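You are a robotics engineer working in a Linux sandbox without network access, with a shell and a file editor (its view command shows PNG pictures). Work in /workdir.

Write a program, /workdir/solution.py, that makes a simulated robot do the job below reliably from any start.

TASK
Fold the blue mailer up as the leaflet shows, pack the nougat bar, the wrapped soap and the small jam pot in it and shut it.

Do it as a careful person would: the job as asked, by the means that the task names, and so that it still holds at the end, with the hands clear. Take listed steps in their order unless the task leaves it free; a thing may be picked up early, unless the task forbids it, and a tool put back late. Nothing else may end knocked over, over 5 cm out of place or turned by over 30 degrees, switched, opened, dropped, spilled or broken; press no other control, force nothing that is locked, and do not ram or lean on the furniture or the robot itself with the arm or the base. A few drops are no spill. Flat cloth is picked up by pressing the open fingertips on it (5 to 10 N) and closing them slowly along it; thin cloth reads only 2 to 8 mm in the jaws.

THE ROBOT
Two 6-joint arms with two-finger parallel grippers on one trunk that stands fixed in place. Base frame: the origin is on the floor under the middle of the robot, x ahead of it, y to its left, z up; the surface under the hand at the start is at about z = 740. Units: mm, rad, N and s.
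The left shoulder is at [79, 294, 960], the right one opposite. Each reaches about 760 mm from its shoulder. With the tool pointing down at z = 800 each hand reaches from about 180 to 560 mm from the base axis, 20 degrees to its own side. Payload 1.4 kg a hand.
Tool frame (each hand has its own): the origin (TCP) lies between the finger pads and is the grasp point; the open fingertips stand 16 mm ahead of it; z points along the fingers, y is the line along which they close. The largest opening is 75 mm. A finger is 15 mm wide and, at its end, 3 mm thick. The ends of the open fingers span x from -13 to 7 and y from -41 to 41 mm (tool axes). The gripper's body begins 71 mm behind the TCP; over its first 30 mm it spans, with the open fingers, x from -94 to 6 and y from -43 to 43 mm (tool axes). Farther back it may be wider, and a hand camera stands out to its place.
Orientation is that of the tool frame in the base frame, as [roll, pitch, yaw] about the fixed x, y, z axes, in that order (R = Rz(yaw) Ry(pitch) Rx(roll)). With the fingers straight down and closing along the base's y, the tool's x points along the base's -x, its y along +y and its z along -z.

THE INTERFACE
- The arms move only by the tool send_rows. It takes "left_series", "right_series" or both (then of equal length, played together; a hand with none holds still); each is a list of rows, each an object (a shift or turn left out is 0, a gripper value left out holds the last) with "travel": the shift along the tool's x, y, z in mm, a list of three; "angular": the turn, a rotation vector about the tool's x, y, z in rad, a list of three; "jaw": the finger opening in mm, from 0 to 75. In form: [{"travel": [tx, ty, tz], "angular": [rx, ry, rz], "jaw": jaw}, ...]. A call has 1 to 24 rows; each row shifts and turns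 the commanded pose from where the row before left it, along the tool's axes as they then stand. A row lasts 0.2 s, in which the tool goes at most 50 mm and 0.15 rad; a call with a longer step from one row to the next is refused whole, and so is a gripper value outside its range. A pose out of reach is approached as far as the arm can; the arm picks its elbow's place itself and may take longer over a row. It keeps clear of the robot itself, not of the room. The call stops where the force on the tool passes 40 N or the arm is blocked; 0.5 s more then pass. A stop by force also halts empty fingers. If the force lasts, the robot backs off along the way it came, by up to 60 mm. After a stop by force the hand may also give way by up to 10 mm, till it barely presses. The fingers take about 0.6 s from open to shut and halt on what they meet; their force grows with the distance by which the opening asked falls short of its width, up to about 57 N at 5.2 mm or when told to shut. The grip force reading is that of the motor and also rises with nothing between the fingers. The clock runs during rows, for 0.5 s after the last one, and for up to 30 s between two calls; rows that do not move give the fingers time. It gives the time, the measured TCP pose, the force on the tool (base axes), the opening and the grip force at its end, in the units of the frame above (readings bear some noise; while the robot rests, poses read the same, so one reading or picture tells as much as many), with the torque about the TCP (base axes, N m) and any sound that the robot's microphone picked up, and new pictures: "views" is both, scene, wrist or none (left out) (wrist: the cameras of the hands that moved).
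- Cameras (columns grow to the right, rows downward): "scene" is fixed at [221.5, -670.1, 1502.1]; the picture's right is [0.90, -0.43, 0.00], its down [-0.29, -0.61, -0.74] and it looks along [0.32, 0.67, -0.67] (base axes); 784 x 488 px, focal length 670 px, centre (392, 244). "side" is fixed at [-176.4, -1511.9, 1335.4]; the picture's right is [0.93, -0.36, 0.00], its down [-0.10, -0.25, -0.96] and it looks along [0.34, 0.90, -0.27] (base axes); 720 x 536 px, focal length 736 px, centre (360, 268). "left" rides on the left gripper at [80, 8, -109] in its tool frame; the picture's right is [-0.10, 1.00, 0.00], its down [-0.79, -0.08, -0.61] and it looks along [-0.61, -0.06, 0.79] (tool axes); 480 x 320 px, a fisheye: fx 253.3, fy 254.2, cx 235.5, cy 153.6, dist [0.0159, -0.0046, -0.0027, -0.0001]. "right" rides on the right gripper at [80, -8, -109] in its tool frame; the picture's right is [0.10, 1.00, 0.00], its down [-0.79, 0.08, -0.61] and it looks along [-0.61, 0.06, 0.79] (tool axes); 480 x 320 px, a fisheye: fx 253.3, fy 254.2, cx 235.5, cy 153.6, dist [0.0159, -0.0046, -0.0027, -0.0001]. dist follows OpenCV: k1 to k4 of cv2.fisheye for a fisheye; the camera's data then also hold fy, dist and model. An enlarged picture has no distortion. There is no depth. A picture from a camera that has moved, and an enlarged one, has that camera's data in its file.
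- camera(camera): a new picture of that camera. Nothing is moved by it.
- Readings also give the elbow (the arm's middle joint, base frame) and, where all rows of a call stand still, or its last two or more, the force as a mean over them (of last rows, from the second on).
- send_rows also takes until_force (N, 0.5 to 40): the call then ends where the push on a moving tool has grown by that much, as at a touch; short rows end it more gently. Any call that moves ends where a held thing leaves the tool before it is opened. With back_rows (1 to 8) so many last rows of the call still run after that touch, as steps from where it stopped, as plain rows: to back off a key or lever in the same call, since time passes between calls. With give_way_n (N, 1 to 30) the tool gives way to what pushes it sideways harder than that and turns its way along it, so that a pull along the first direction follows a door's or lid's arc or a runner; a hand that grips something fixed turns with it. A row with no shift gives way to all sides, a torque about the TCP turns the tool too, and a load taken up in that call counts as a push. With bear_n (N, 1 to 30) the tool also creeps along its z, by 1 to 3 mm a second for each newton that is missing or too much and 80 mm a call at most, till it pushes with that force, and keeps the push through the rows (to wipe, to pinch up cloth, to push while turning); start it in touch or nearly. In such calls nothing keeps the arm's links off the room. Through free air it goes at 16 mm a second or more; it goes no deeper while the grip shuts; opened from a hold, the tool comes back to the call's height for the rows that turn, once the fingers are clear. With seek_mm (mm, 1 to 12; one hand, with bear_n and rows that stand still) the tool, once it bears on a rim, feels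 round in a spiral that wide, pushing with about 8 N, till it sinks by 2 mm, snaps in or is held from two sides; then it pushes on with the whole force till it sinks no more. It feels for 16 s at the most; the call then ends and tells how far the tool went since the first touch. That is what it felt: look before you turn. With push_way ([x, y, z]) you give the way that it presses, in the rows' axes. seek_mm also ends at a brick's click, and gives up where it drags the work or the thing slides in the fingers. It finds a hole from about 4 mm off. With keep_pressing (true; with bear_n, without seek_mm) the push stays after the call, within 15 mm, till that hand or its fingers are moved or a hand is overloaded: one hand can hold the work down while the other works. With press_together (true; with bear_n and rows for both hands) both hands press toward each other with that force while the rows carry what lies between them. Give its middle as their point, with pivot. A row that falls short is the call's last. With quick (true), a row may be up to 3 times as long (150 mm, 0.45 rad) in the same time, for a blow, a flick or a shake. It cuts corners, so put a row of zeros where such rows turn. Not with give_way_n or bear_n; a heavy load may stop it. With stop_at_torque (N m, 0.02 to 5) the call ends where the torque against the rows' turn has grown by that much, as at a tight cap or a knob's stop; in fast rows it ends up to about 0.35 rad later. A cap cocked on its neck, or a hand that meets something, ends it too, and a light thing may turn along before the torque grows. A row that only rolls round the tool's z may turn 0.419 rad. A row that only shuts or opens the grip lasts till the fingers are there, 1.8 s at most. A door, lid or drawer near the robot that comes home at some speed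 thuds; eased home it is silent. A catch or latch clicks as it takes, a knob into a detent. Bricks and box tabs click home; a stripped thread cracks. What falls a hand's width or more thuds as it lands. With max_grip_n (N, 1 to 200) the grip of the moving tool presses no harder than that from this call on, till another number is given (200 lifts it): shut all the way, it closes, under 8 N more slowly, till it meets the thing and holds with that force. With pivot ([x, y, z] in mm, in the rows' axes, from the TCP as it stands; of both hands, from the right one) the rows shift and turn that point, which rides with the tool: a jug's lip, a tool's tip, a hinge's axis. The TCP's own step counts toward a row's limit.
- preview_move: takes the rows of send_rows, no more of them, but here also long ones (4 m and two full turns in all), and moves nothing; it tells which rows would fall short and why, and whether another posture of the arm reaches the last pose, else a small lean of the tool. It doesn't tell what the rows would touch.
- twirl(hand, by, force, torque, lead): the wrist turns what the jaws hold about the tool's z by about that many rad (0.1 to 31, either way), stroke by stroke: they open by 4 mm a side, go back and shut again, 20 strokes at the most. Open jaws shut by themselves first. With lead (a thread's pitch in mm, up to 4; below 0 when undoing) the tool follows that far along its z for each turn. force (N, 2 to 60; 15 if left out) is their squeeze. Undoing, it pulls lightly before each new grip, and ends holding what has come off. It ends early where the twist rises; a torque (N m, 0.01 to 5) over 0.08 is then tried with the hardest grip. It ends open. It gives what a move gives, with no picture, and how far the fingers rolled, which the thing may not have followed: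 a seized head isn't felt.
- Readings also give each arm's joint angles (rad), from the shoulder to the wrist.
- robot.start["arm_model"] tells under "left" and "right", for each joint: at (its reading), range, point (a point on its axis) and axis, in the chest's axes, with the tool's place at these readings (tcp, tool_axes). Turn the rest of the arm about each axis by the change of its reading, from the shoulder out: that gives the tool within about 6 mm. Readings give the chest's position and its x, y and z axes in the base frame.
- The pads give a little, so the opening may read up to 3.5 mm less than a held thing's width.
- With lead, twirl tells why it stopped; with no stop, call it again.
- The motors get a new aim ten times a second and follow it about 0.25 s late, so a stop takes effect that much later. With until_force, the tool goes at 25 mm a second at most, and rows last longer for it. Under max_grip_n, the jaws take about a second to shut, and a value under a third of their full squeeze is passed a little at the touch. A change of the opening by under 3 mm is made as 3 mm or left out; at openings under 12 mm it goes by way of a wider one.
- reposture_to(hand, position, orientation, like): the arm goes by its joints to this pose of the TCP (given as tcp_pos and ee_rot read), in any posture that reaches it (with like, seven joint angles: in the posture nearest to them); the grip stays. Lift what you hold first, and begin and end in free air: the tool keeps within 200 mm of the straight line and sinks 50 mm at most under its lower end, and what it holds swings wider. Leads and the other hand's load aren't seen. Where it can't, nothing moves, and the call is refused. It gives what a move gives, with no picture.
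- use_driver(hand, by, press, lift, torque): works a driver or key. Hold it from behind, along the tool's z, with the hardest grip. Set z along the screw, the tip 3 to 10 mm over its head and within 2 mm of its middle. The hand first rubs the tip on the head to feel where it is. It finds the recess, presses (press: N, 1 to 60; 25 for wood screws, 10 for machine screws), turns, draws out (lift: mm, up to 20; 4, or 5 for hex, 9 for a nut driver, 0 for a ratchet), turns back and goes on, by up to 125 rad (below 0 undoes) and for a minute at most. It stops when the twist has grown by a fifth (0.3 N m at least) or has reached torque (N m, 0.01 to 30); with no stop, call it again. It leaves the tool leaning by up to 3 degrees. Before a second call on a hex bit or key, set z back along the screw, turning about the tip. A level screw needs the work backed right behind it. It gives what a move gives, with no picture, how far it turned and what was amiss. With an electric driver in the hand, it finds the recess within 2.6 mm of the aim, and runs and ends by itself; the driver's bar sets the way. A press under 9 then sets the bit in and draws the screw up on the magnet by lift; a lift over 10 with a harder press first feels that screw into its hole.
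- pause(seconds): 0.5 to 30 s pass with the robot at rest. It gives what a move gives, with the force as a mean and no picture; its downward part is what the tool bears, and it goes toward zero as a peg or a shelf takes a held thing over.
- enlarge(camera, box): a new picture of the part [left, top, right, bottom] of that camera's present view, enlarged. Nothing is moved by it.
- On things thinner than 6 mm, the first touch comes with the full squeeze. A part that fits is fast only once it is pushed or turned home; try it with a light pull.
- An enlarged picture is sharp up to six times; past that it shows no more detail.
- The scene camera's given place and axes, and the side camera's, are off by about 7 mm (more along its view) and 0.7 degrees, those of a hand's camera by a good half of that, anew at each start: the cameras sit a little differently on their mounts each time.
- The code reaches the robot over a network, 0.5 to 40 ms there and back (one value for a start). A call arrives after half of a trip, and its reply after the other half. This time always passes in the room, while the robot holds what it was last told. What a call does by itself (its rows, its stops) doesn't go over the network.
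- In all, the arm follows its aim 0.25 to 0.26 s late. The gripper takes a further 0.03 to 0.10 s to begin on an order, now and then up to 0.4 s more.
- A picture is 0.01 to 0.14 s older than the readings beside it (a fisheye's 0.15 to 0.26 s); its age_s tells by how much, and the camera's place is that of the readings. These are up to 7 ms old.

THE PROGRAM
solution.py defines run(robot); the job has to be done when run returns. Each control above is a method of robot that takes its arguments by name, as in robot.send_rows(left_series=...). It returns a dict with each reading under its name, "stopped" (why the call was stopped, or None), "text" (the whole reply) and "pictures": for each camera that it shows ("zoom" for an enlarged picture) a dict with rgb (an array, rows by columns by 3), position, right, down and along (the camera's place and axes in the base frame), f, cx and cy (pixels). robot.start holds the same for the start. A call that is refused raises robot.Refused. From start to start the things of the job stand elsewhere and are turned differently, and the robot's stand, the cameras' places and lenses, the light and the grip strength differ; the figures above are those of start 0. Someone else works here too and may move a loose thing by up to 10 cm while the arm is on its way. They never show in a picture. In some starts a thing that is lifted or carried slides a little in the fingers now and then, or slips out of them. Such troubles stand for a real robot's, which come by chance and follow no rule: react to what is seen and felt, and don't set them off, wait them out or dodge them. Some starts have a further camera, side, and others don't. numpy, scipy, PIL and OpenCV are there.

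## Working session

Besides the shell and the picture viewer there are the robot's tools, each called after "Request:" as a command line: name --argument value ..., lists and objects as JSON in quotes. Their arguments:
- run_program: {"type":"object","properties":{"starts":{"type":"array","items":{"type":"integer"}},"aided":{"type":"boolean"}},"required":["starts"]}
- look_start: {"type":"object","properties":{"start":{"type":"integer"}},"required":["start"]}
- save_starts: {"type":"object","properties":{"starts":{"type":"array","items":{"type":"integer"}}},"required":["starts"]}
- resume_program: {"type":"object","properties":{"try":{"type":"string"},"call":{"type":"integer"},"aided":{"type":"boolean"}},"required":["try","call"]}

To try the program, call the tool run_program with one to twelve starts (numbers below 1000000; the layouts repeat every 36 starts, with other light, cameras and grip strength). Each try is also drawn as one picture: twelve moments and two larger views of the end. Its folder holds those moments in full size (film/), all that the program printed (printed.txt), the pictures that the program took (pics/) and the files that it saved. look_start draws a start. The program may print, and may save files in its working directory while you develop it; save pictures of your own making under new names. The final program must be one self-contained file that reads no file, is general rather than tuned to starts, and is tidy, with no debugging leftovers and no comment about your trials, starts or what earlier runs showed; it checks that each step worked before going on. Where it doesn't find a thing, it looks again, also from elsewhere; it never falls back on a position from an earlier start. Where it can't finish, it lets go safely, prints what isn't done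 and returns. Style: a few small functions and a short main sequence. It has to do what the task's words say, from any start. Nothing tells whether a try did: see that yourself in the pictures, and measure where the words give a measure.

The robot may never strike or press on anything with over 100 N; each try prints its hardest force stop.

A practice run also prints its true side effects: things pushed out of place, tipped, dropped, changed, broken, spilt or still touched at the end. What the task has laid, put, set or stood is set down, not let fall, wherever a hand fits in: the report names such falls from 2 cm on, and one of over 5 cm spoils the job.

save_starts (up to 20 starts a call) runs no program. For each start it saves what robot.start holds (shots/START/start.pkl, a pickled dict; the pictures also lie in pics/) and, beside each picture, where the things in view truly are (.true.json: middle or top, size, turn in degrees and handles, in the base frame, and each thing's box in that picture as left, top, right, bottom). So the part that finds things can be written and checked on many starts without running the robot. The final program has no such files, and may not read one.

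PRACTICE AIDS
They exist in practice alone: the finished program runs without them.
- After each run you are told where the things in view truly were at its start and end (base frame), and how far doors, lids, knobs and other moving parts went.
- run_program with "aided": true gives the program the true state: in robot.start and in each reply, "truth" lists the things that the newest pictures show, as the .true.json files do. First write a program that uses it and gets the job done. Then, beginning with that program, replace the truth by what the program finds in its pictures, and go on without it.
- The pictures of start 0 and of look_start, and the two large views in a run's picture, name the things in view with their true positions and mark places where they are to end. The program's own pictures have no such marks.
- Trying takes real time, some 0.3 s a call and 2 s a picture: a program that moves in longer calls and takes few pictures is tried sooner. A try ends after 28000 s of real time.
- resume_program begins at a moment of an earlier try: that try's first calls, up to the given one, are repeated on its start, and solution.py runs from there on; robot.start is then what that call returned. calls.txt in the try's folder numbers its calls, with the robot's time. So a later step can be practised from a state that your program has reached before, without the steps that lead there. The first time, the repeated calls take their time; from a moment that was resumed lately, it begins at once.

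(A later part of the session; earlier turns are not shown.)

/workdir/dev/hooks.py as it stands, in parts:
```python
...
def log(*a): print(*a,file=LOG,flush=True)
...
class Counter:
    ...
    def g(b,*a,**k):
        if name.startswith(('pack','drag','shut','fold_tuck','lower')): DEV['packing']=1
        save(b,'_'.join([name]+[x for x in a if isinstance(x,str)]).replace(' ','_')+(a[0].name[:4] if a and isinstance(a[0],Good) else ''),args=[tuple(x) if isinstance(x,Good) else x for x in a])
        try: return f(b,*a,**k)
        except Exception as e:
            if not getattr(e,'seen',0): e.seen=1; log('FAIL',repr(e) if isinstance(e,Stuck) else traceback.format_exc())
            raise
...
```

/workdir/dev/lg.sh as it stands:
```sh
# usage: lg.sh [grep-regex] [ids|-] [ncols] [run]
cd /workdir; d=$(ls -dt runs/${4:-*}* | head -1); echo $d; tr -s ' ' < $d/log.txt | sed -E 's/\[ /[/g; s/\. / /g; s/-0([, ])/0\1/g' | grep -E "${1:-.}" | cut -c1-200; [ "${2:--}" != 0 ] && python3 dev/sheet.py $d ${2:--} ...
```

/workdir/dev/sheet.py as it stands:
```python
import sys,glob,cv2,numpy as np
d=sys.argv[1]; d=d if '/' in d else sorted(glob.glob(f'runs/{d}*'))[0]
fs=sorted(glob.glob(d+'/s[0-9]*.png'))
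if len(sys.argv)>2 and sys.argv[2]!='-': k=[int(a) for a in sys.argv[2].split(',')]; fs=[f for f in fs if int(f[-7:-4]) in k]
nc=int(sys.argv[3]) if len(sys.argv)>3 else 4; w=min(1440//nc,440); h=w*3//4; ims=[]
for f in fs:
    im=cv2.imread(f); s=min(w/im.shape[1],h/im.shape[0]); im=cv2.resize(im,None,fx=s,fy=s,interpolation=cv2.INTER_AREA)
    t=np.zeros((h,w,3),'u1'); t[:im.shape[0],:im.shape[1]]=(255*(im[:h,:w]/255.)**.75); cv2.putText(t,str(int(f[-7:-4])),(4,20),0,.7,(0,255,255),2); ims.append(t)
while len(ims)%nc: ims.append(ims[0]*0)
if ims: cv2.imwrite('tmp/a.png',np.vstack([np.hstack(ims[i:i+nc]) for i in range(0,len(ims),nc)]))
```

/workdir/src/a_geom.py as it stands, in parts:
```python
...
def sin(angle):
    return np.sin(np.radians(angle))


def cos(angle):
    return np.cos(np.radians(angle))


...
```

```bash
cd /workdir; cp -r src old/src076; for s in 101 107; do grep -E "fold_tuck|lower_lid|leave_wing|END|SNAP" runs/076_start$s/log.txt | cut -c1-200 | tail -18; done; grep -E "GOOD|drag|SAVED" runs/076_start82/log.txt | tail -42 | cut -c1-190 | head -24
```

```text
340 r 520 leave_wing to 46,-157,176 e 0,2,-1 F -3,2,-0 w 57.7 g0 | llw=172 lwt=80 liw=99 bw=90 fw=89 [403,-86,0] y1 t0
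SAVED fold_tuck at call 340
341 r 523 fold_tuck to 94,-20,214 e -0,0,-1 F -9,-5,-4 w 45.8 g0 | llw=172 lwt=80 liw=99 bw=90 fw=89 [403,-86,0] y1 t0
342 r 525 fold_tuck to 52,-20,211 e -4,-1,-3 F 12,3,3 w 45.2 g0 | llw=172 tf=25 lwt=80 l=4 liw=99 bw=90 fw=89 [400,-86,0] y-2 t0
343 r 526 fold_tuck to 40,-20,191 e -7,-0,-3 F 2,-0,4 w 45.5 g0 | llw=172 tf=63 lwt=80 l=4 liw=99 bw=90 fw=89 [400,-86,0] y-2 t0
344 r 527 fold_tuck to 45,-20,167 e -8,-2,-5 F -5,-2,2 w 45.8 g0 | llw=172 tf=101 lwt=80 liw=99 bw=90 rwt=82 [400,-86,0] y-2 t0
345 r 528 fold_tuck to 42,-20,157 e -6,-2,-1 F -1,-0,7 w 31.3 g2 | llw=172 tf=112 lwt=80 liw=99 bw=90 rwt=82 [402,-87,1] y-1 t0
346 l 531 leave_wing to 46,157,166 e -3,4,-2 F -0,-1,-2 w 57.7 g0 | tf=113 llw=104 rwt=82 lwt=80 bw=90 riw=98 [402,-87,0] y-1 t0
SAVED lower_lid at call 346
347 r 533 lower_lid to -6,-20,112 e -7,-1,-2 F 1,3,8 w 42.9 g2 | tf=115 l=41 rwt=82 llw=103 fw=89 riw=98 bw=91 [402,-87,0] y-1 t0
348 r 535 lower_lid to -22,-20,81 e -7,-1,-4 F 3,3,0 w 42.9 g3 | tf=113 l=68 fw=89 rwt=82 riw=98 llw=103 bw=91 [404,-87,0] y0 t0
349 r 537 lower_lid to -43,-20,59 e 4,-0,6 F -5,2,22 w 70.2 g0 | tf=99 l=78 fw=89 rwt=82 riw=98 llw=104 bw=91 [405,-87,0] y0 t0
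350 r 539 lower_lid to -43,-20,149 e 0,0,-1 F -1,0,-2 w 70.5 g0 | l=78 tf=99 rwt=82 fw=89 lwt=80 riw=98 llw=103 [405,-87,0] y0 t0
END bar[409,-83,11]y180t0 soap[411,-39,13]y-2t0 pot[399,-132,18]y173t0
   SNAP 20 l=78 tf=99 rwt=82 fw=89 lwt=80 riw=98 llw=103 [405,-87,0] y0 t0
   SNAP 21 l=78 tf=99 rwt=82 fw=89 lwt=80 riw=98 llw=103 liw=99 bw=91 [405,-87,0] y0 t0
356 r 547 leave_wing to 45,-157,176 e 1,1,-1 F -2,1,-1 w 57.7 g0 | llw=172 lwt=82 liw=98 bw=90 rlw=93 fw=89 [394,-83,0] y0 t0
SAVED fold_tuck at call 356
357 r 550 fold_tuck to 94,-20,214 e 2,1,0 F -6,-4,-2 w 45.8 g0 | llw=172 lwt=82 liw=98 bw=90 rlw=93 fw=89 [394,-83,0] y0 t0
358 r 552 fold_tuck to 52,-20,211 e -1,0,-3 F 9,2,4 w 45.2 g0 | llw=172 tf=30 lwt=82 liw=98 bw=91 rlw=93 fw=89 [391,-83,0] y-2 t0
359 r 554 fold_tuck to 40,-20,191 e -3,1,-4 F 2,-0,5 w 45.5 g0 | llw=172 tf=69 lwt=82 liw=98 bw=91 rlw=93 fw=89 [391,-83,0] y-2 t0
360 r 555 fold_tuck to 45,-20,167 e -5,-1,-5 F -7,-5,3 w 45.8 g0 | llw=172 tf=104 lwt=82 rlw=93 liw=98 bw=91 rwt=82 [391,-83,0] y-2 t0
361 r 556 fold_tuck to 42,-20,157 e -5,-1,-1 F 0,0,5 w 31.3 g3 | llw=172 tf=117 lwt=82 rlw=93 liw=98 bw=90 rwt=82 [392,-84,0] y-1 t0
362 l 559 leave_wing to 46,157,166 e 5,2,-0 F -1,-1,-3 w 58.6 g0 | tf=117 rlw=93 llw=121 rwt=82 bw=90 lwt=82 riw=98 [392,-84,0] y-1 t0
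SAVED lower_lid at call 362
363 r 561 lower_lid to -6,-20,112 e -7,-3,0 F -6,-2,7 w 40.6 g4 | tf=116 l=41 rlw=93 rwt=82 llw=113 fw=89 riw=98 bw=91 [392,-84,0] y-1 t0
364 r 563 lower_lid to -22,-20,81 e -5,-3,-3 F 1,3,3 w 41.5 g3 | tf=115 l=69 fw=89 rlw=93 rwt=82 riw=98 llw=103 bw=91 [396,-84,0] y-1 t0
365 r 565 lower_lid to -43,-20,59 e 4,0,-1 F -2,-3,5 w 70.2 g0 | fw=89 rlw=93 rwt=82 riw=98 bw=91 llw=103 [397,-84,0] y-1 t0
366 r 567 lower_lid to -43,-20,149 e -1,0,-0 F 0,-0,-1 w 69.9 g0 | rwt=82 fw=89 rlw=93 lwt=81 riw=98 llw=103 [397,-84,0] y-1 t0
END bar[403,-83,11]y-2t0 soap[402,-37,13]y177t0 pot[392,-131,18]y18t0
   SNAP 22 rwt=82 fw=89 rlw=93 lwt=81 riw=98 llw=103 [397,-84,0] y-1 t0
   SNAP 23 rwt=82 fw=89 rlw=93 lwt=81 riw=98 llw=103 bw=91 liw=98 
SAVED press_tabs_left at call 211
SAVED pack_goods at call 234
  GOOD nougat bar 0.47 (array([723., -34.]), 102) | bar[711,-30,8]y100t0 soap[510,43,10]y72t0 pot[440,66,15]y-15t0
  GOOD soap 0.72 (array([523.,  39.]), 70) | bar[711,-30,8]y100t0 soap[510,43,10]y72t0 pot[440,66,15]y-15t0
  GOOD jam pot 0.53 (array([454.,  62.]), -12) | bar[711,-30,8]y100t0 soap[510,43,10]y72t0 pot[440,66,15]y-15t0
  GOOD nougat bar 0.39 (array([591.,  86.]), 132) | bar[711,-30,8]y100t0 soap[510,43,10]y72t0 pot[440,66,15]y-15t0
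  GOOD soap 0.80 (array([524.,  40.]), 72) | bar[711,-30,8]y100t0 soap[510,43,10]y72t0 pot[440,66,15]y-15t0
  GOOD jam pot 0.63 (array([454.,  62.]), -12) | bar[711,-30,8]y100t0 soap[510,43,10]y72t0 pot[440,66,15]y-15t0
  GOOD nougat bar 0.70 (array([724., -34.]), 100) | bar[711,-30,8]y100t0 soap[510,43,10]y72t0 pot[440,66,15]y-15t0
  GOOD soap 0.79 (array([523.,  39.]), 70) | bar[711,-30,8]y100t0 soap[510,43,10]y72t0 pot[440,66,15]y-15t0
  GOOD jam pot 0.33 (array([461.,  60.]), -12) | bar[711,-30,8]y100t0 soap[510,43,10]y72t0 pot[440,66,15]y-15t0
  GOOD jam pot 0.52 (array([453.,  62.]), -12) | bar[711,-30,8]y100t0 soap[510,43,10]y72t0 pot[440,66,15]y-15t0
SAVED packjam  at call 246
  GOOD soap 0.64 (array([525.,  39.]), 72) | bar[711,-30,8]y100t0 soap[510,43,10]y72t0 pot[357,-216,18]y-23t0
SAVED packsoap at call 261
  GOOD nougat bar 0.71 (array([724., -34.]), 100) | bar[711,-30,8]y100t0 soap[415,-145,13]y142t0 pot[357,-215,18]y-23t0
SAVED dragnoug at call 276
277 l 435 drag to 143,335,7 e 0,-2,6 F -9,-1,4 w 74.6 g0 | bar[710,-120,8]y98t0 soap[415,-145,13]y142t0 pot[357,-215,18]y-23t0
278 l 441 drag to 143,335,8 e -1,-2,-0 F 3,0,0 w 0.0 g3 | bar[710,-120,8]y98t0 soap[415,-145,13]y142t0 pot[357,-215,18]y-23t0
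279 l 442 drag to 143,335,8 e 3,3,6 F 4,3,2 w 74.9 g0 | bar[710,-120,8]y98t0 soap[415,-145,13]y142t0 pot[357,-215,18]y-23t0
280 l 444 drag to 118,336,70 e -0,0,0 F 8,2,-1 w 75.0 g0 | bar[710,-120,8]y98t0 soap[415,-145,13]y142t0 pot[357,-215,18]y-23t0
  GOOD nougat bar 0.63 (array([ 725., -122.]), 98) | bar[710,-120,8]y98t0 soap[415,-145,13]y142t0 pot[357,-215,18]y-23t0
  GOOD nougat bar 0.39 (array([416.,  48.]), 160) | bar[710,-120,8]y98t0 soap[415,-145,13]y142t0 pot[357,-215,18]y-23t0
  GOOD nougat bar 0.70 (array([ 725., -122.]), 98) | bar[710,-120,8]y98t0 soap[415,-145,13]y142t0 pot[357,-215,18]y-23t0
```

```bash
cd /workdir && sh dev/lg.sh "^XX" 20,21 2 076_start101; ls runs/076_start101/film | head -20; grep -h -E "MOVED" runs/076_*/log.txt | wc -l
```

```text
runs/076_start101
00_0s.png
01_28s.png
02_51s.png
03_81s.png
04_115s.png
05_150s.png
06_191s.png
07_237s.png
08_293s.png
09_386s.png
10_479s.png
11_552s.png
3
```

View /workdir/tmp/a.png

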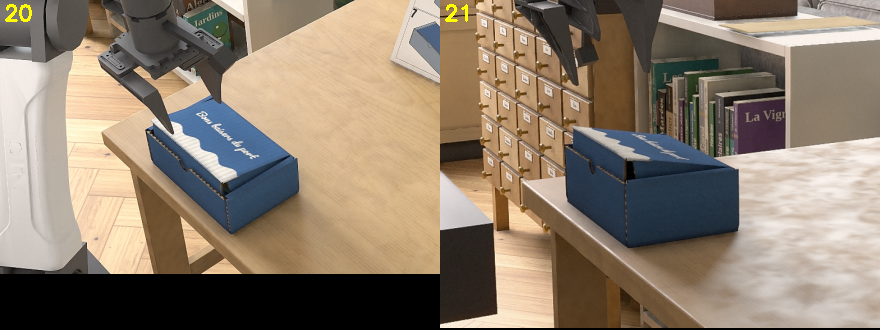

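```bash
cd /workdir && cat > tmp/p3.py <<'E'
import re,sys,glob,numpy as np
for d in sorted(sum([glob.glob(f'/workdir/runs/{a}_*') for a in sys.argv[1:]],[])):
    L=open(d+'/log.txt').read()
    e=re.search(r'END (.*)',L); b=re.findall(r'\[(\d+),(-?\d+),-?\d+\] y(-?\d+) t',L)
    if not e or 'lower_lid' not in L: continue
    x,y,a=map(float,b[-1]); c,s=np.cos(np.radians(a)),np.sin(np.radians(a)); o=[]
    for n,gx,gy,gz,ga in re.findall(r'(\w+)\[(\d+),(-?\d+),(\d+)\]y(-?\d+)',e[1]):
        dx,dy=float(gx)-x,float(gy)-y; o.append(f'{n} u{c*dx+s*dy:.0f} v{-s*dx+c*dy:.0f} a{(float(ga)-a+90)%180-90:.0f}')
    print(d[-11:],' | '.join(o), re.findall(r'lower_lid to -43,-20,59 (.*?) w',L))
E
python3 tmp/p3.py 075 076; grep -E "press_tabs|right_walls|squeeze_side|LOOK.*right_walls" runs/076_start96/log.txt | cut -c1-170 | awk 'NR<=14 || /^[0-9]+ l/' | head -60
```

```text
075_start52 bar u2 v-1 a0 | soap u2 v43 a1 | pot u-2 v-48 a60 ['e 3,1,-2 F -2,-2,3']
075_start55 bar u3 v1 a0 | soap u4 v46 a-2 | pot u-3 v-45 a29 ['e 2,1,-2 F -2,-2,4']
075_start58 bar u2 v-1 a-1 | soap u1 v46 a-1 | pot u-3 v-49 a-58 ['e 2,-0,-4 F -3,-2,4']
76_start101 bar u4 v4 a0 | soap u6 v48 a-2 | pot u-6 v-45 a-7 ['e 4,-0,6 F -5,2,22']
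76_start107 bar u6 v1 a-1 | soap u4 v47 a-2 | pot u-4 v-47 a19 ['e 4,0,-1 F -2,-3,5']
076_start78 bar u0 v1 a-1 | soap u4 v46 a-1 | pot u-10 v-47 a-31 ['e 4,2,-2 F -2,-2,5']
076_start80 bar u4 v0 a1 | soap u4 v45 a-1 | pot u2 v-44 a49 ['e 3,0,-3 F -1,-2,4']
076_start83 bar u-1 v3 a-1 | soap u7 v47 a-1 | pot u-7 v-44 a29 ['e 4,0,-3 F -1,-2,5']
076_start84 bar u4 v1 a0 | soap u5 v45 a0 | pot u-3 v-46 a-55 ['e 3,1,-3 F -3,-3,3']
076_start86 bar u4 v0 a0 | soap u4 v46 a-2 | pot u-2 v-48 a-64 ['e 3,1,-1 F 0,-0,6']
076_start89 bar u1 v-1 a-1 | soap u2 v43 a-1 | pot u-4 v-47 a-1 ['e 4,1,-3 F -3,-2,4']
076_start95 bar u1 v0 a-1 | soap u5 v45 a0 | pot u-6 v-47 a37 ['e 3,-0,-3 F 0,-0,4']
076_start98 bar u0 v1 a-2 | soap u4 v46 a-1 | pot u-8 v-46 a-44 ['e 5,1,-2 F -0,0,4']
156 l 242 squeeze_side to -8,90,13 e 9,-5,6 F 2,0,3 w 11.6 g33 | liw=124 lwt=50 fw=89 bw=76 [402,-180,1] y-28 t0
157 l 243 squeeze_side to -8,90,15 e 7,-3,5 F 4,-2,2 w 8.4 g53 | liw=124 lwt=55 fw=89 bw=77 [402,-180,1] y-28 t0
SAVED right_walls at call 174
175 r 272 right_walls to -24,-105,87 e -1,0,1 F 2,1,-1 w 30.0 g0 | liw=121 lwt=59 fw=89 bw=82 [417,-177,0] y-10 t0
  LOOK 11 r right_walls n=195/385 d [-0.  0.  8.  0. -4.  1.] box 413,-181,-9.5 f=87.8(89.2) b=79.8(81.5) l=1.8(?) rbe=87.0(88.9) | 417,-177,0] y-10 t0
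178 r 276 right_walls to 25,-90,32 e -1,1,1 F -0,0,2 w 30.0 g0 | liw=121 lwt=59 fw=89 [417,-177,0] y-10 t0
179 r 277 right_walls to 25,-90,32 e -1,1,1 F -5,-2,3 w 2.2 g54 | liw=121 lwt=59 fw=89 [417,-177,0] y-10 t0
180 l 278 right_walls to -6,97,15 e 2,-1,4 F -4,4,3 w 8.8 g14 | liw=120 lwt=59 fw=89 [417,-177,0] y-10 t0
181 r 280 right_walls to 21,-90,27 e 1,0,1 F -6,0,23 w 2.2 g54 | liw=120 lwt=60 fw=89 [417,-177,0] y-10 t0
182 l 281 right_walls to -6,97,15 e 2,-1,4 F -2,2,3 w 8.2 g54 | liw=120 lwt=60 fw=89 [417,-177,0] y-10 t0
183 r 282 right_walls to 6,-90,72 e -1,-0,-0 F 1,-0,-4 w 30.1 g0 | liw=120 lwt=60 fw=89 [418,-177,0] y-10 t0
184 r 283 right_walls to -24,-105,87 e -1,-0,-1 F 3,2,-2 w 30.1 g0 | liw=120 lwt=60 fw=89 bw=84 [418,-177,1] y-10 t0
  LOOK 12 r right_walls n=192/369 d [-1.  0. -3.  1.  1.  0.] box 414,-181,-10.2 f=87.5(89.2) b=83.0(84.4) l=1.2(?) rbe=87.0(88.9) | 418,-177,0] y-10 t0
187 r 286 right_walls to 23,-90,30 e -2,1,0 F -0,-0,2 w 30.1 g0 | liw=120 lwt=60 fw=89 [418,-177,0] y-10 t0
189 l 289 right_walls to -9,96,15 e 2,-1,4 F 1,-3,4 w 8.8 g14 | liw=120 lwt=60 fw=89 [418,-177,1] y-10 t0
191 l 292 right_walls to -9,96,15 e 3,-2,3 F -5,3,3 w 8.2 g54 | liw=119 lwt=60 fw=89 [418,-177,1] y-10 t0
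216 l 332 press_tabs to 24,90,26 e -4,1,-3 F -5,4,1 w 11.6 g2 | liw=121 riw=99 rwt=81 lwt=55 fw=89 [428,-183,1] y-13 t0
217 l 333 press_tabs to 24,90,14 e -0,2,2 F -4,2,4 w 11.6 g2 | liw=121 riw=99 rwt=81 lwt=56 fw=89 [428,-183,1] y-13 t0
218 l 334 press_tabs to 24,90,12 e 0,1,3 F -4,3,7 w 11.6 g2 | liw=120 riw=99 rwt=81 lwt=57 fw=89 [428,-183,1] y-13 t0
219 l 336 press_tabs to 24,90,9 e -0,1,5 F -6,6,10 w 11.6 g2 | liw=119 riw=99 rwt=81 lwt=58 fw=89 [428,-183,1] y-13 t0
220 l 337 press_tabs to 24,90,7 e 0,2,7 F -7,5,12 w 11.6 g2 | liw=117 riw=99 rwt=81 lwt=60 fw=89 [428,-183,1] y-13 t0
221 l 338 press_tabs to 24,90,4 e 1,2,9 F -9,5,16 w 11.8 g2 | liw=114 riw=99 rwt=81 lwt=63 fw=89 [428,-183,1] y-13 t0
222 l 340 press_tabs to 24,90,6 e 1,2,7 F -7,3,12 w 9.4 g11 | liw=114 riw=99 rwt=81 lwt=66 fw=89 [428,-183,1] y-13 t0
223 l 341 press_tabs to 24,90,5 e 1,2,8 F -10,6,16 w 9.4 g11 | liw=114 riw=99 rwt=81 lwt=66 fw=89 [428,-183,1] y-13 t0
224 l 343 press_tabs to 24,90,3 e 1,2,9 F -9,6,17 w 9.4 g11 | liw=114 riw=99 rwt=81 lwt=66 fw=89 [428,-184,1] y-13 t0
225 l 344 press_tabs to 24,90,2 e 1,2,11 F -5,2,16 w 9.4 g10 | liw=114 riw=99 rwt=81 lwt=66 fw=89 [428,-184,1] y-13 t0
226 l 345 press_tabs to 24,90,0 e 1,1,12 F -9,7,19 w 9.4 g11 | liw=113 riw=99 rwt=81 lwt=67 fw=89 [428,-184,0] y-13 t0
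227 l 347 press_tabs to 24,90,-1 e 2,1,13 F -11,6,21 w 9.4 g11 | liw=112 riw=99 rwt=81 lwt=68 fw=89 [428,-184,0] y-14 t0
228 l 348 press_tabs to 24,90,-3 e 2,1,14 F -8,4,23 w 9.5 g12 | liw=110 riw=99 rwt=81 lwt=70 fw=89 [428,-184,0] y-14 t0
229 l 349 press_tabs to 24,90,-4 e 2,1,15 F -10,5,25 w 9.6 g12 | liw=109 riw=99 rwt=81 lwt=71 fw=89 [428,-184,0] y-14 t0
230 l 351 press_tabs to 24,90,-6 e 2,1,16 F -13,6,26 w 9.6 g12 | liw=108 riw=99 rwt=81 lwt=72 fw=89 [428,-184,0] y-14 t0
231 l 352 press_tabs to 24,90,-7 e 2,1,17 F -12,4,27 w 9.7 g13 | liw=106 riw=99 rwt=81 lwt=74 fw=89 [428,-184,0] y-14 t0
232 l 353 press_tabs to 24,90,-9 e 3,1,18 F -12,6,30 w 9.8 g13 | liw=105 riw=99 rwt=81 lwt=75 fw=89 [429,-185,0] y-14 t0
233 l 355 press_tabs to 24,90,26 e -1,-1,-1 F -4,4,1 w 13.8 g0 | liw=107 riw=99 lwt=72 rwt=81 fw=89 [427,-184,0] y-13 t0
234 l 356 press_tabs to 24,90,14 e -2,-1,1 F -3,2,1 w 13.8 g0 | liw=107 riw=99 rwt=81 lwt=72 fw=89 [427,-184,0] y-13 t0
235 l 357 press_tabs to 24,90,12 e -2,-0,1 F -0,-0,1 w 13.8 g0 | liw=108 riw=99 rwt=81 lwt=71 fw=89 [427,-184,0] y-13 t0
236 l 359 press_tabs to 24,90,9 e -2,0,2 F -1,-1,6 w 11.0 g1 | liw=107 riw=99 rwt=81 lwt=72 fw=89 [427,-184,0] y-13 t0
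237 l 360 press_tabs to 24,90,7 e -2,0,4 F -5,4,9 w 11.0 g1 | liw=106 riw=99 rwt=81 lwt=73 fw=89 [427,-184,0] y-13 t0
238 l 362 press_tabs to 24,90,4 e -2,0,6 F -8,6,12 w 11.0 g2 | liw=104 riw=99 rwt=81 lwt=76 fw=89 [427,-184,0] y-13 t0
239 l 363 press_tabs to 24,90,2 e -2,0,8 F -10,7,16 w 11.2 g2 | liw=103 riw=99 rwt=81 lwt=77 fw=89 [427,-184,0] y-13 t0
240 l 364 press_tabs to 24,90,4 e -1,0,7 F -5,2,12 w 9.2 g15 | liw=103 riw=99 rwt=81 lwt=77 fw=89 [427,-185,0] y-13 t0
241 l 366 press_tabs to 24,90,2 e -1,0,8 F -3,-0,13 w 9.2 g14 | liw=104 riw=99 rwt=81 lwt=77 fw=89 [427,-185,1] y-13 t0
242 l 367 press_tabs to 24,90,1 e -1,0,9 F -10,6,17 w 9.2 g14 | liw=104 riw=99 rwt=81 lwt=76 fw=89 [427,-185,0] y-13 t0
243 l 368 press_tabs to 24,90,-1 e -2,-0,10 F -5,3,19 w 9.2 g15 | liw=104 riw=99 rwt=81 lwt=76 fw=89 [427,-185,1] y-13 t0
244 l 370 press_tabs to 24,90,-2 e -1,0,11 F -8,4,20 w 9.2 g15 | liw=104 riw=99 rwt=81 lwt=76 fw=89 [427,-185,1] y-13 t0
245 l 371 press_tabs to 24,90,-4 e -2,0,13 F -9,5,23 w 9.2 g15 | liw=105 riw=99 rwt=81 lwt=75 fw=89 [427,-185,1] y-13 t0
246 l 372 press_tabs to 24,90,-5 e -1,0,14 F -8,4,23 w 9.4 g14 | liw=106 riw=99 rwt=81 lwt=75 fw=89 [427,-185,1] y-13 t0
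247 l 374 press_tabs to 24,90,-7 e -1,0,15 F -9,5,25 w 9.4 g15 | liw=106 riw=99 rwt=81 lwt=74 fw=89 [428,-185,1] y-13 t0
248 l 375 press_tabs to 24,90,-8 e -0,-0,16 F -13,9,29 w 9.4 g16 | liw=107 riw=99 rwt=81 lwt=74 fw=89 [428,-186,1] y-13 t0
249 l 376 press_tabs to 24,90,26 e -3,-1,1 F 3,-5,-3 w 14.4 g0 | liw=106 riw=99 lwt=73 rwt=81 fw=89 [427,-185,0] y-13 t0
250 l 378 press_tabs to 24,90,14 e -3,-1,1 F -3,2,1 w 11.4 g0 | liw=106 riw=99 rwt=81 lwt=73 fw=89 [427,-185,0] y-13 t0
251 l 379 press_tabs to 24,90,12 e -4,-1,1 F -2,2,1 w 11.4 g0 | liw=106 riw=99 rwt=81 lwt=73 fw=89 [427,-185,0] y-13 t0
252 l 380 press_tabs to 24,90,9 e -4,-1,2 F -5,6,4 w 11.5 g0 | liw=106 riw=99 rwt=81 lwt=72 fw=89 [427,-185,0] y-13 t0
253 l 382 press_tabs to 24,90,7 e -4,-1,4 F -2,1,7 w 11.6 g1 | liw=107 riw=99 rwt=81 lwt=72 fw=89 [427,-185,0] y-13 t0
254 l 383 press_tabs to 24,90,4 e -3,-1,6 F -3,2,10 w 11.8 g2 | liw=107 riw=99 rwt=81 lwt=72 fw=90 [427,-185,0] y-13 t0
255 l 384 press_tabs to 24,90,2 e -3,-1,8 F -8,5,15 w 11.9 g2 | liw=107 riw=99 rwt=81 lwt=72 fw=90 [427,-185,0] y-13 t0
256 l 386 press_tabs to 24,90,4 e -3,-1,7 F -2,0,12 w 9.4 g9 | liw=108 riw=99 rwt=81 lwt=72 fw=90 [427,-185,0] y-13 t0
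257 l 388 press_tabs to 24,90,2 e -2,-1,8 F -8,7,13 w 9.5 g9 | liw=108 riw=99 rwt=81 lwt=72 fw=90 [427,-185,0] y-13 t0
258 l 389 press_tabs to 24,90,1 e -3,-1,9 F -4,4,17 w 9.4 g9 | liw=108 riw=99 rwt=81 lwt=72 fw=90 [427,-186,1] y-13 t0
259 l 390 press_tabs to 24,90,-1 e -3,-2,10 F -6,4,18 w 9.5 g9 | liw=108 riw=99 rwt=81 lwt=72 fw=90 [427,-186,1] y-13 t0
```

```bash
cd /workdir && cat > tmp/pt.py <<'E'
import re,sys,glob
side=sys.argv[1]
for d in sorted(sum([glob.glob(f'/workdir/runs/{a}*') for a in sys.argv[2:]],[])):
    out=[];first=None
    for l in open(d+'/log.txt'):
        if 'TEXT' in l and 'click' in l and out and last: out.append('C'*l.count('click'))
        m=re.match(rf'\d+ {side} \d+ press_tabs to (-?\d+),-?\d+,(-?\d+) e (\S+) F (\S+) w (\S+) g(\d+) \| (.*)',l)
        last=bool(m) or 'TEXT' in l and last if out or m else False
        if m:
            t=re.search(side+r'wt=(\d+)',m[7]); z=int(m[2])
            if first is None: first=' '.join(re.findall(r'[fb]w=\d+',m[7]))+' e'+m[3]
            out.append('|' if z>20 else (t[1] if t else '90')+('*' if int(m[6])>4 else '')+':'+m[4].split(',')[2])
    print(d.split('start')[1],first,' '.join(out))
E
python3 tmp/pt.py l 076; echo; python3 tmp/pt.py r 076
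```

```text
101 fw=88 e-6,-0,-5 | 57:6 58:5 59:8 60:9 61:12 62:16 65*:11 65*:13 65*:18 66*:19 66*:19 67*:22 67*:23 68*:27 68*:27 | 61:3 61:4 66:8 69:10 69:14 69:18 69*:15 73*:14 73*:18 75*:19 77*:21 78*:23 CC 80*:28 | |
107  e1,-3,-1 | 55:4 57:6 61:9 64:10 70:15 75*:10 75*:12 75*:16 76*:18 76*:17 76*:22 77*:25 78*:26 CC 80*:29 | |
78 fw=88 e1,-3,-0 | 55:4 56:5 60:9 64:10 70:15 69*:12 69*:14 71*:15 73*:18 79*:19 CC 80*:22 | |
80  e2,-3,1 | 56:6 58:5 58:6 60:8 63:11 68:15 74*:12 74*:14 74*:17 74*:20 74*:20 75*:22 75*:24 76*:29 CC | |
82  e-0,-1,-0 | 55:2 56:4 56:3 58:6 63:10 69:13 76*:10 76*:12 76*:15 76*:17 76*:19 76*:21 76*:23 76*:25 77*:29 CC | |
83  e1,-4,1 | 55:3 55:2 55:5 62:10 67:12 69:17 71*:12 72*:14 74*:18 79*:17 CC 80*:18 | |
84 fw=89 e-2,-1,-3 | 56:3 57:6 62:9 67:12 70:16 69*:14 69*:15 69*:20 69*:20 69*:24 69*:26 69*:27 | 62:2 62:5 64:6 69:12 69:15 71*:9 71*:13 71*:15 71*:18 74*:21 79*:22 CC 80*:23 | |
86  e2,-2,2 | 55:4 56:5 62:9 66:10 69:15 73*:12 73*:13 74*:14 74*:17 76*:19 CC 80*:21 | |
89  e2,-4,2 | 56:5 57:6 58:4 58:5 64:11 69:15 73*:13 73*:13 73*:15 74*:16 77*:21 CC 80*:24 | |
95  e2,-3,1 | 55:4 56:5 58:8 64:11 69:14 69:19 75*:14 76*:14 78*:15 CC 80*:17 | |
96 fw=89 e-4,1,-3 | 56:4 57:7 58:10 60:12 63:16 66*:12 66*:16 66*:17 66*:16 67*:19 68*:21 70*:23 71*:25 72*:26 74*:27 75*:30 | 72:1 71:1 72:6 73:9 76:12 77:16 77*:12 77*:13 76*:17 76*:19 76*:20 75*:23 75*:23 74*:25 74*:29 | 73:1 73:1 72:4 72:7 72:10 72:15 72*:12 72*:13 72*:17 72*:18 72*:19 72*:23 72*:23 72*:25 72*:28 | 66:3 66:3 66:5 66:8 71:11 73:15 76*:13 76*:13 76*:14 76*:16 76*:19 76*:21 75*:23 75*:25 75*:27 |
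98 fw=88 e-4,-1,-2 | 56:4 57:4 58:7 58:9 61:11 64:16 66*:12 66*:14 66*:16 66*:20 66*:23 67*:24 68*:26 69*:28 | 61:4 64:7 67:9 69:13 69:17 72*:14 73*:15 73*:17 73*:20 CC 80*:23 | |

101  e0,2,1 | CC 80:2 | |
107  e1,1,1 | 77:2 CC 81:5 | |
78  e2,1,1 | |
80  e1,1,0 | 79:2 80:3 CC 81:6 | |
82  e2,2,0 | 79:2 79:2 CC 80:4 | |
83  e1,2,1 | 78:2 79:1 80:3 CC 82:12 | |
84  e2,0,0 | 79:5 79:3 CC 80:4 | |
86  e2,2,2 | |
89  e-2,1,-1 | 76:2 76:2 CC 81:3 | |
95  e-2,1,-1 | 80:2 CC 80:3 | |
96  e-1,1,-1 | 78:3 CC 81:3 | |
98  e0,1,1 | 79:2 79:2 CC 81:8 | |
```

```bash
cd /workdir && grep -E "TEXT.*(stopped|reach)|MOVED" runs/07[56]_*/log.txt | sed -E 's/runs\/07(.)_start/\1_/; s/\/log.txt: +/ /' | cut -c1-170 | head -40; cat > tmp/jump.py <<'E'
import re,sys,glob,numpy as np
for d in sorted(sum([glob.glob(f'/workdir/runs/{a}*') for a in sys.argv[1:]],[])):
    at={}
    for l in open(d+'/log.txt'):
        w=re.search(r' w (\S+)',l)
        for n,x,y,z,t in re.findall(r'(bar|soap|pot)\[(\d+),(-?\d+),(-?\d+)\]y-?\d+t(\d+)',l):
            p=np.array([x,y,z],float)
            if n in at and np.linalg.norm(p-at[n])>8 and (not w or float(w[1])>50 and 'to' in l and p[1]>-130 and p[2]<16 and 'drag' not in l or int(t)>20) and 'END' not in l: print(d[-12:],n,at[n],p,'t',t,l[:50].strip())
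            at[n]=p
E
python3 tmp/jump.py 075 076 | cut -c1-170 | head -20
```

```text
5_46 MOVED 153 wrapped soap [497.0, 14.0, 750.0] [510.0, 42.0, 750.0]
5_46 MOVED 153 small jam pot [417.0, -14.0, 755.0] [438.0, 64.0, 755.0]
5_46 TEXT 218 stopped in row 6 (right hand): the held thing left the tool; the commanded pose is now the measured one
5_46 TEXT 310 left hand out of reach, approached as far as the arm can: row 7 (row 7: the arm is stretched; short by 10.0 mm and 0.017 rad)
5_46 TEXT 311 left hand out of reach, approached as far as the arm can: row 1 (row 1: the arm is stretched; short by 42.0 mm and 0.087 rad)
5_46 TEXT 312 left hand out of reach, approached as far as the arm can: row 1 (row 1: the arm is stretched; short by 40.0 mm and 0.087 rad)
5_46 TEXT 315 left hand out of reach, approached as far as the arm can: row 1 (row 1: the arm is stretched; short by 27.0 mm and 0.017 rad)
5_46 TEXT 316 left hand out of reach, approached as far as the arm can: row 1 (row 1: the arm is stretched; short by 42.0 mm and 0.017 rad)
5_46 TEXT 317 left hand out of reach, approached as far as the arm can: row 1 (row 1: the arm is stretched; short by 41.0 mm and 0.017 rad)
5_46 TEXT 318 left hand out of reach, approached as far as the arm can: row 1 (row 1: the arm is stretched; short by 45.0 mm and 0.017 rad)
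5_46 TEXT 319 left hand out of reach, approached as far as the arm can: row 1 (row 1: the arm is stretched; short by 32.0 mm and 0.0 rad)
5_46 TEXT 320 left hand out of reach, approached as far as the arm can: row 1 (row 1: the arm is stretched; short by 47.0 mm and 0.017 rad)
5_46 TEXT 321 left hand out of reach, approached as far as the arm can: row 1 (row 1: the arm is stretched; short by 41.0 mm and 0.017 rad)
5_46 TEXT 333 left hand out of reach, approached as far as the arm can: row 7 (row 7: the arm is stretched; short by 7.0 mm and 0.017 rad)
5_46 TEXT 334 left hand out of reach, approached as far as the arm can: row 1 (row 1: the arm is stretched; short by 39.0 mm and 0.087 rad)
5_46 TEXT 335 left hand out of reach, approached as far as the arm can: row 1 (row 1: the arm is stretched; short by 38.0 mm and 0.087 rad)
5_46 TEXT 338 left hand out of reach, approached as far as the arm can: row 1 (row 1: the arm is stretched; short by 19.0 mm and 0.035 rad)
5_46 TEXT 339 left hand out of reach, approached as far as the arm can: row 1 (row 1: the arm is stretched; short by 38.0 mm and 0.035 rad)
5_46 TEXT 340 left hand out of reach, approached as far as the arm can: row 1 (row 1: the arm is stretched; short by 38.0 mm and 0.035 rad)
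5_46 TEXT 341 left hand out of reach, approached as far as the arm can: row 1 (row 1: the arm is stretched; short by 39.0 mm and 0.035 rad)
5_46 TEXT 342 left hand out of reach, approached as far as the arm can: row 1 (row 1: the arm is stretched; short by 42.0 mm and 0.017 rad)
5_46 TEXT 343 left hand out of reach, approached as far as the arm can: row 1 (row 1: the arm is stretched; short by 42.0 mm and 0.017 rad)
5_46 TEXT 344 left hand out of reach, approached as far as the arm can: row 1 (row 1: the arm is stretched; short by 30.0 mm and 0.017 rad)
5_46 TEXT 353 left hand out of reach, approached as far as the arm can: row 11 (row 11: the arm is stretched; short by 33.0 mm and 0.07 rad)
5_46 TEXT 354 left hand out of reach, approached as far as the arm can: row 1 (row 1: the arm is stretched; short by 31.0 mm and 0.052 rad)
5_46 TEXT 355 left hand out of reach, approached as far as the arm can: row 1 (row 1: the arm is stretched; short by 30.0 mm and 0.052 rad)
5_46 TEXT 358 left hand out of reach, approached as far as the arm can: row 1 (row 1: the arm is stretched; short by 42.0 mm and 0.052 rad)
5_46 TEXT 359 left hand out of reach, approached as far as the arm can: row 1 (row 1: the arm is stretched; short by 36.0 mm and 0.017 rad)
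5_46 TEXT 360 left hand out of reach, approached as far as the arm can: row 1 (row 1: the arm is stretched; short by 36.0 mm and 0.017 rad)
5_46 TEXT 361 left hand out of reach, approached as far as the arm can: row 1 (row 1: the arm is stretched; short by 34.0 mm and 0.017 rad)
5_46 TEXT 362 left hand out of reach, approached as far as the arm can: row 1 (row 1: the arm is stretched; short by 37.0 mm and 0.017 rad)
5_46 TEXT 363 left hand out of reach, approached as far as the arm can: row 1 (row 1: the arm is stretched; short by 35.0 mm and 0.017 rad)
5_46 TEXT 364 left hand out of reach, approached as far as the arm can: row 1 (row 1: the arm is stretched; short by 30.0 mm and 0.0 rad)
5_46 TEXT 376 left hand out of reach, approached as far as the arm can: row 7 (row 7: the arm is stretched; short by 8.0 mm and 0.017 rad)
5_46 TEXT 377 left hand out of reach, approached as far as the arm can: row 1 (row 1: the arm is stretched; short by 44.0 mm and 0.105 rad)
5_46 TEXT 378 left hand out of reach, approached as far as the arm can: row 1 (row 1: the arm is stretched; short by 38.0 mm and 0.087 rad)
5_46 TEXT 381 left hand out of reach, approached as far as the arm can: row 1 (row 1: the arm is stretched; short by 23.0 mm and 0.035 rad)
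5_46 TEXT 382 left hand out of reach, approached as far as the arm can: row 1 (row 1: the arm is stretched; short by 39.0 mm and 0.035 rad)
5_46 TEXT 383 left hand out of reach, approached as far as the arm can: row 1 (row 1: the arm is stretched; short by 37.0 mm and 0.035 rad)
5_46 TEXT 384 left hand out of reach, approached as far as the arm can: row 1 (row 1: the arm is stretched; short by 40.0 mm and 0.017 rad)
/075_start46 pot [438.  64.  15.] [ 362. -220.   18.] t 0 GOOD soap 0.69 (array([525.,  39.]), 72) | bar[7
/075_start46 soap [510.  42.  10.] [ 422. -150.   13.] t 0 GOOD nougat bar 0.63 (array([725., -35.]), 100)
/075_start46 bar [711. -30.   8.] [773.  19.   8.] t 0 GOOD nougat bar 0.40 (array([190., 155.]), 67) |
/075_start52 pot [300. 142.  15.] [281.  72.  15.] t 0 GOOD jam pot 0.52 (array([278.,  72.]), -12) | b
/075_start52 pot [281.  72.  15.] [ 362. -224.   18.] t 0 GOOD nougat bar 0.83 (array([446., 197.]), 6) |
/075_start52 bar [448. 190.   8.] [ 393. -194.   11.] t 0 GOOD soap 0.48 (array([563., 188.]), 10) | bar[3
/075_start55 soap [354.  19.  10.] [ 427. -152.   13.] t 0 GOOD nougat bar 0.84 (array([482.,  67.]), 97) |
/075_start55 bar [484.  69.   8.] [ 397. -185.   11.] t 0 GOOD jam pot 0.67 (array([551.,  19.]), -12) | b
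/075_start58 pot [300. 171.  15.] [ 361. -230.   18.] t 0 GOOD soap 0.62 (array([418., 135.]), 23) | bar[5
/075_start58 soap [418. 125.  10.] [ 419. -162.   13.] t 0 GOOD nougat bar 0.89 (array([545., 132.]), 122)
/075_start65 soap [390.  33.  10.] [ 434. -150.   13.] t 0 GOOD jam pot 0.65 (array([524., 113.]), -12) | b
/075_start65 pot [517. 113.  15.] [460.  55.  22.] t 89 GOOD jam pot 0.13 (array([440., 185.]), -12) | b
/075_start65 pot [460.  55.  22.] [426.  69.  22.] t 89 GOOD nougat bar 0.46 (array([191., 142.]), 58) |
/075_start71 soap [453.  91.  10.] [ 432. -151.   13.] t 0 GOOD jam pot 0.66 (array([583.,  87.]), -12) | b
/075_start71 pot [591.  83.  15.] [ 369. -216.   18.] t 0 GOOD nougat bar 0.63 (array([755., 152.]), 116)
/076_start86 soap [426. 208.  10.] [416. 120.  10.] t 0 230 l 345 pack to -233,327,10 e 1,-1,2 F -0,-0,1 w
```

```bash
cd /workdir && grep -n -B3 -A1 -m1 "bar\[773" runs/075_start46/log.txt | cut -c1-170; grep -B4 -A2 -m1 "pot\[4[0-9][0-9],[0-9]*,2[0-9]\]" runs/075_start65/log.txt | cut -c1-190;  grep -B3 -A6 -m1 "soap\[416,120" runs/076_start86/log.txt | cut -c1-170; grep -B2 -m1 "pot\[281" runs/075_start52/log.txt | cut -c1-170; grep -E "TEXT.*(stopped|reach)" runs/076_*/log.txt | cut -c1-150
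```

```text
265-299 l 465 drag to -153,183,18 e -10,0,-8 F 3,1,-1 w 0.0 | liw=99 lwt=80 fw=89 rwt=80 [391,-183,0] y-38 t0
266-300 l 466 drag to -153,183,78 e -0,-0,-0 F 0,0,-2 w 0.0 | lwt=80 liw=99 fw=89 rwt=80 [391,-183,0] y-38 t0
267-301 l 468 survey_goods to -348,221,196 e -0,-1,0 F 1,-0,-1 w 75.0 | rwt=80 riw=99 bw=89 fw=89 [391,-183,0] y-38 t0
268:  GOOD nougat bar 0.40 (array([190., 155.]), 67) | bar[773,19,8]y93t0 soap[422,-150,13]y142t0 pot[363,-218,18]y-15t0
269-304 l 472 survey_goods to -246,302,196 e -0,-1,-1 F -2,-2,-0 w 75.0 | rwt=80 riw=99 bw=89 fw=89 [391,-183,0] y-38 t0
253 l 386 pack to -103,301,12 e 0,-1,-2 F -3,1,1 w 66.7 | rwt=81 lwt=79 liw=100 riw=98 [402,-181,0] y-41 t0
254 l 392 pack to -103,301,13 e -1,-1,-3 F 6,1,-4 w 0.0 | rwt=81 lwt=79 liw=100 riw=98 [402,-181,0] y-41 t0
255 l 394 pack to -108,300,48 e -1,-1,-3 F -1,-1,-2 w 0.0 | rwt=81 lwt=79 liw=100 riw=98 [402,-181,0] y-41 t0
256 l 396 survey_goods to -354,204,196 e 1,-2,-3 F 5,1,1 w 75.0 | rwt=81 riw=98 bw=89 fw=89 [402,-181,0] y-41 t0
  GOOD jam pot 0.13 (array([440., 185.]), -12) | bar[700,3,8]y-179t0 soap[434,-150,13]y-40t0 pot[460,55,22]y147t89
259 l 399 survey_goods to -255,288,196 e -1,-2,-2 F -7,-3,-2 w 75.0 | rwt=81 riw=98 bw=89 fw=89 [402,-181,0] y-41 t0
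  GOOD jam pot 0.22 (array([472.,  69.]), -12) | bar[700,3,8]y-179t0 soap[434,-150,13]y-40t0 pot[460,55,22]y147t89
227 l 342 pack_goods to -243,341,81 e -2,-1,-1 F -3,-5,0 w 74.9 g0 | bar[656,179,8]y156t0 soap[426,208,10]y-96t0 pot[551,200,15]y-74t0
  GOOD soap 0.70 (array([426., 210.]), 83) | bar[656,179,8]y156t0 soap[426,208,10]y-96t0 pot[551,200,15]y-74t0
SAVED packsoap at call 229
230 l 345 pack to -233,327,10 e 1,-1,2 F -0,-0,1 w 61.9 g0 | bar[656,179,8]y156t0 soap[416,120,10]y-97t0 pot[551,200,15]y-74t0
231 l 351 pack to -233,327,11 e -0,-2,0 F 2,3,-2 w 0.0 g9 | bar[656,179,8]y156t0 soap[416,120,10]y-97t0 pot[551,200,15]y-74t0
232 l 352 pack to -236,331,47 e 0,-0,-1 F 0,-0,-3 w 0.0 g9 | bar[656,179,8]y156t0 soap[416,120,10]y-97t0 pot[551,200,15]y-74t0
233 l 356 survey_goods to -343,215,199 e 1,-1,-1 F -0,1,-2 w 74.9 g0 | rwt=81 riw=98 bw=89 fw=89 [390,-184,0] y-40 t0
  GOOD soap 0.75 (array([417., 121.]), 83) | bar[656,179,8]y156t0 soap[416,120,10]y-97t0 pot[551,200,15]y-74t0
236 l 361 pack_goods to -191,266,81 e -0,-1,1 F -4,-4,0 w 74.9 g0 | bar[656,179,8]y156t0 soap[416,120,10]y-97t0 pot[551,200,15]y-74t0
  GOOD soap 0.68 (array([418., 122.]), 84) | bar[656,179,8]y156t0 soap[416,120,10]y-97t0 pot[551,200,15]y-74t0
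  GOOD jam pot 0.70 (array([297., 146.]), -12) | bar[448,190,8]y6t0 soap[566,181,10]y-170t0 pot[300,142,15]y-18t0
242 l 360 pack_goods to -302,196,84 e 1,-1,-3 F 1,1,2 w 74.9 | rwt=82 riw=98 bw=89 fw=89 [396,-189,0] y-41 t0
  GOOD jam pot 0.52 (array([278.,  72.]), -12) | bar[448,190,8]y6t0 soap[566,181,10]y-170t0 pot[281,72,15]y-19t0
runs/076_start107/log.txt:   TEXT 224 stopped in row 6 (right hand): the held thing left the tool; the commanded pose is now the measured one
runs/076_start107/log.txt:   TEXT 225 stopped in row 1 (right hand): the held thing left the tool; the commanded pose is now the measured one
runs/076_start78/log.txt:   TEXT 155 stopped in row 6 (left hand): the held thing left the tool; the commanded pose is now the measured one
runs/076_start78/log.txt:   TEXT 209 stopped in row 6 (right hand): the held thing left the tool; the commanded pose is now the measured one
runs/076_start80/log.txt:   TEXT 147 stopped in row 6 (left hand): the held thing left the tool; the commanded pose is now the measured one
runs/076_start80/log.txt:   TEXT 200 stopped in row 6 (right hand): the held thing left the tool; the commanded pose is now the measured one
runs/076_start80/log.txt:   TEXT 248 stopped in row 4 (left hand): the held thing left the tool; the commanded pose is now the measured one
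runs/076_start82/log.txt:   TEXT 348 left hand out of reach, approached as far as the arm can: row 5 (row 5: joint 4 at its end (1 is at the shoulder)
runs/076_start82/log.txt:   TEXT 349 left hand out of reach, approached as far as the arm can: row 1 (row 1: joint 4 at its end (1 is at the shoulder)
runs/076_start82/log.txt:   TEXT 350 left hand out of reach, approached as far as the arm can: row 1 (row 1: joint 4 at its end (1 is at the shoulder)
runs/076_start82/log.txt:   TEXT 352 left hand out of reach, approached as far as the arm can: row 1 (row 1: joint 4 at its end (1 is at the shoulder)
runs/076_start82/log.txt:   TEXT 353 left hand out of reach, approached as far as the arm can: row 1 (row 1: joint 4 at its end (1 is at the shoulder)
runs/076_start82/log.txt:   TEXT 354 left hand out of reach, approached as far as the arm can: row 1 (row 1: joint 4 at its end (1 is at the shoulder)
runs/076_start83/log.txt:   TEXT 206 stopped in row 6 (left hand): the held thing left the tool; the commanded pose is now the measured one
runs/076_start83/log.txt:   TEXT 251 stopped in row 6 (right hand): the held thing left the tool; the commanded pose is now the measured one
runs/076_start84/log.txt:   TEXT 197 stopped in row 6 (right hand): the held thing left the tool; the commanded pose is now the measured one
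runs/076_start89/log.txt:   TEXT 206 stopped in row 6 (right hand): the held thing left the tool; the commanded pose is now the measured one
runs/076_start95/log.txt:   TEXT 206 stopped in row 6 (right hand): the held thing left the tool; the commanded pose is now the measured one
runs/076_start96/log.txt:   TEXT 206 stopped in row 6 (right hand): the held thing left the tool; the commanded pose is now the measured one
runs/076_start98/log.txt:   TEXT 93 stopped in row 10 (right hand): the force on the tool passed its limit at 40 N (the readings are from after the st
runs/076_start98/log.txt:   TEXT 158 stopped in row 6 (left hand): the held thing left the tool; the commanded pose is now the measured one
runs/076_start98/log.txt:   TEXT 203 stopped in row 6 (right hand): the held thing left the tool; the commanded pose is now the measured one
```

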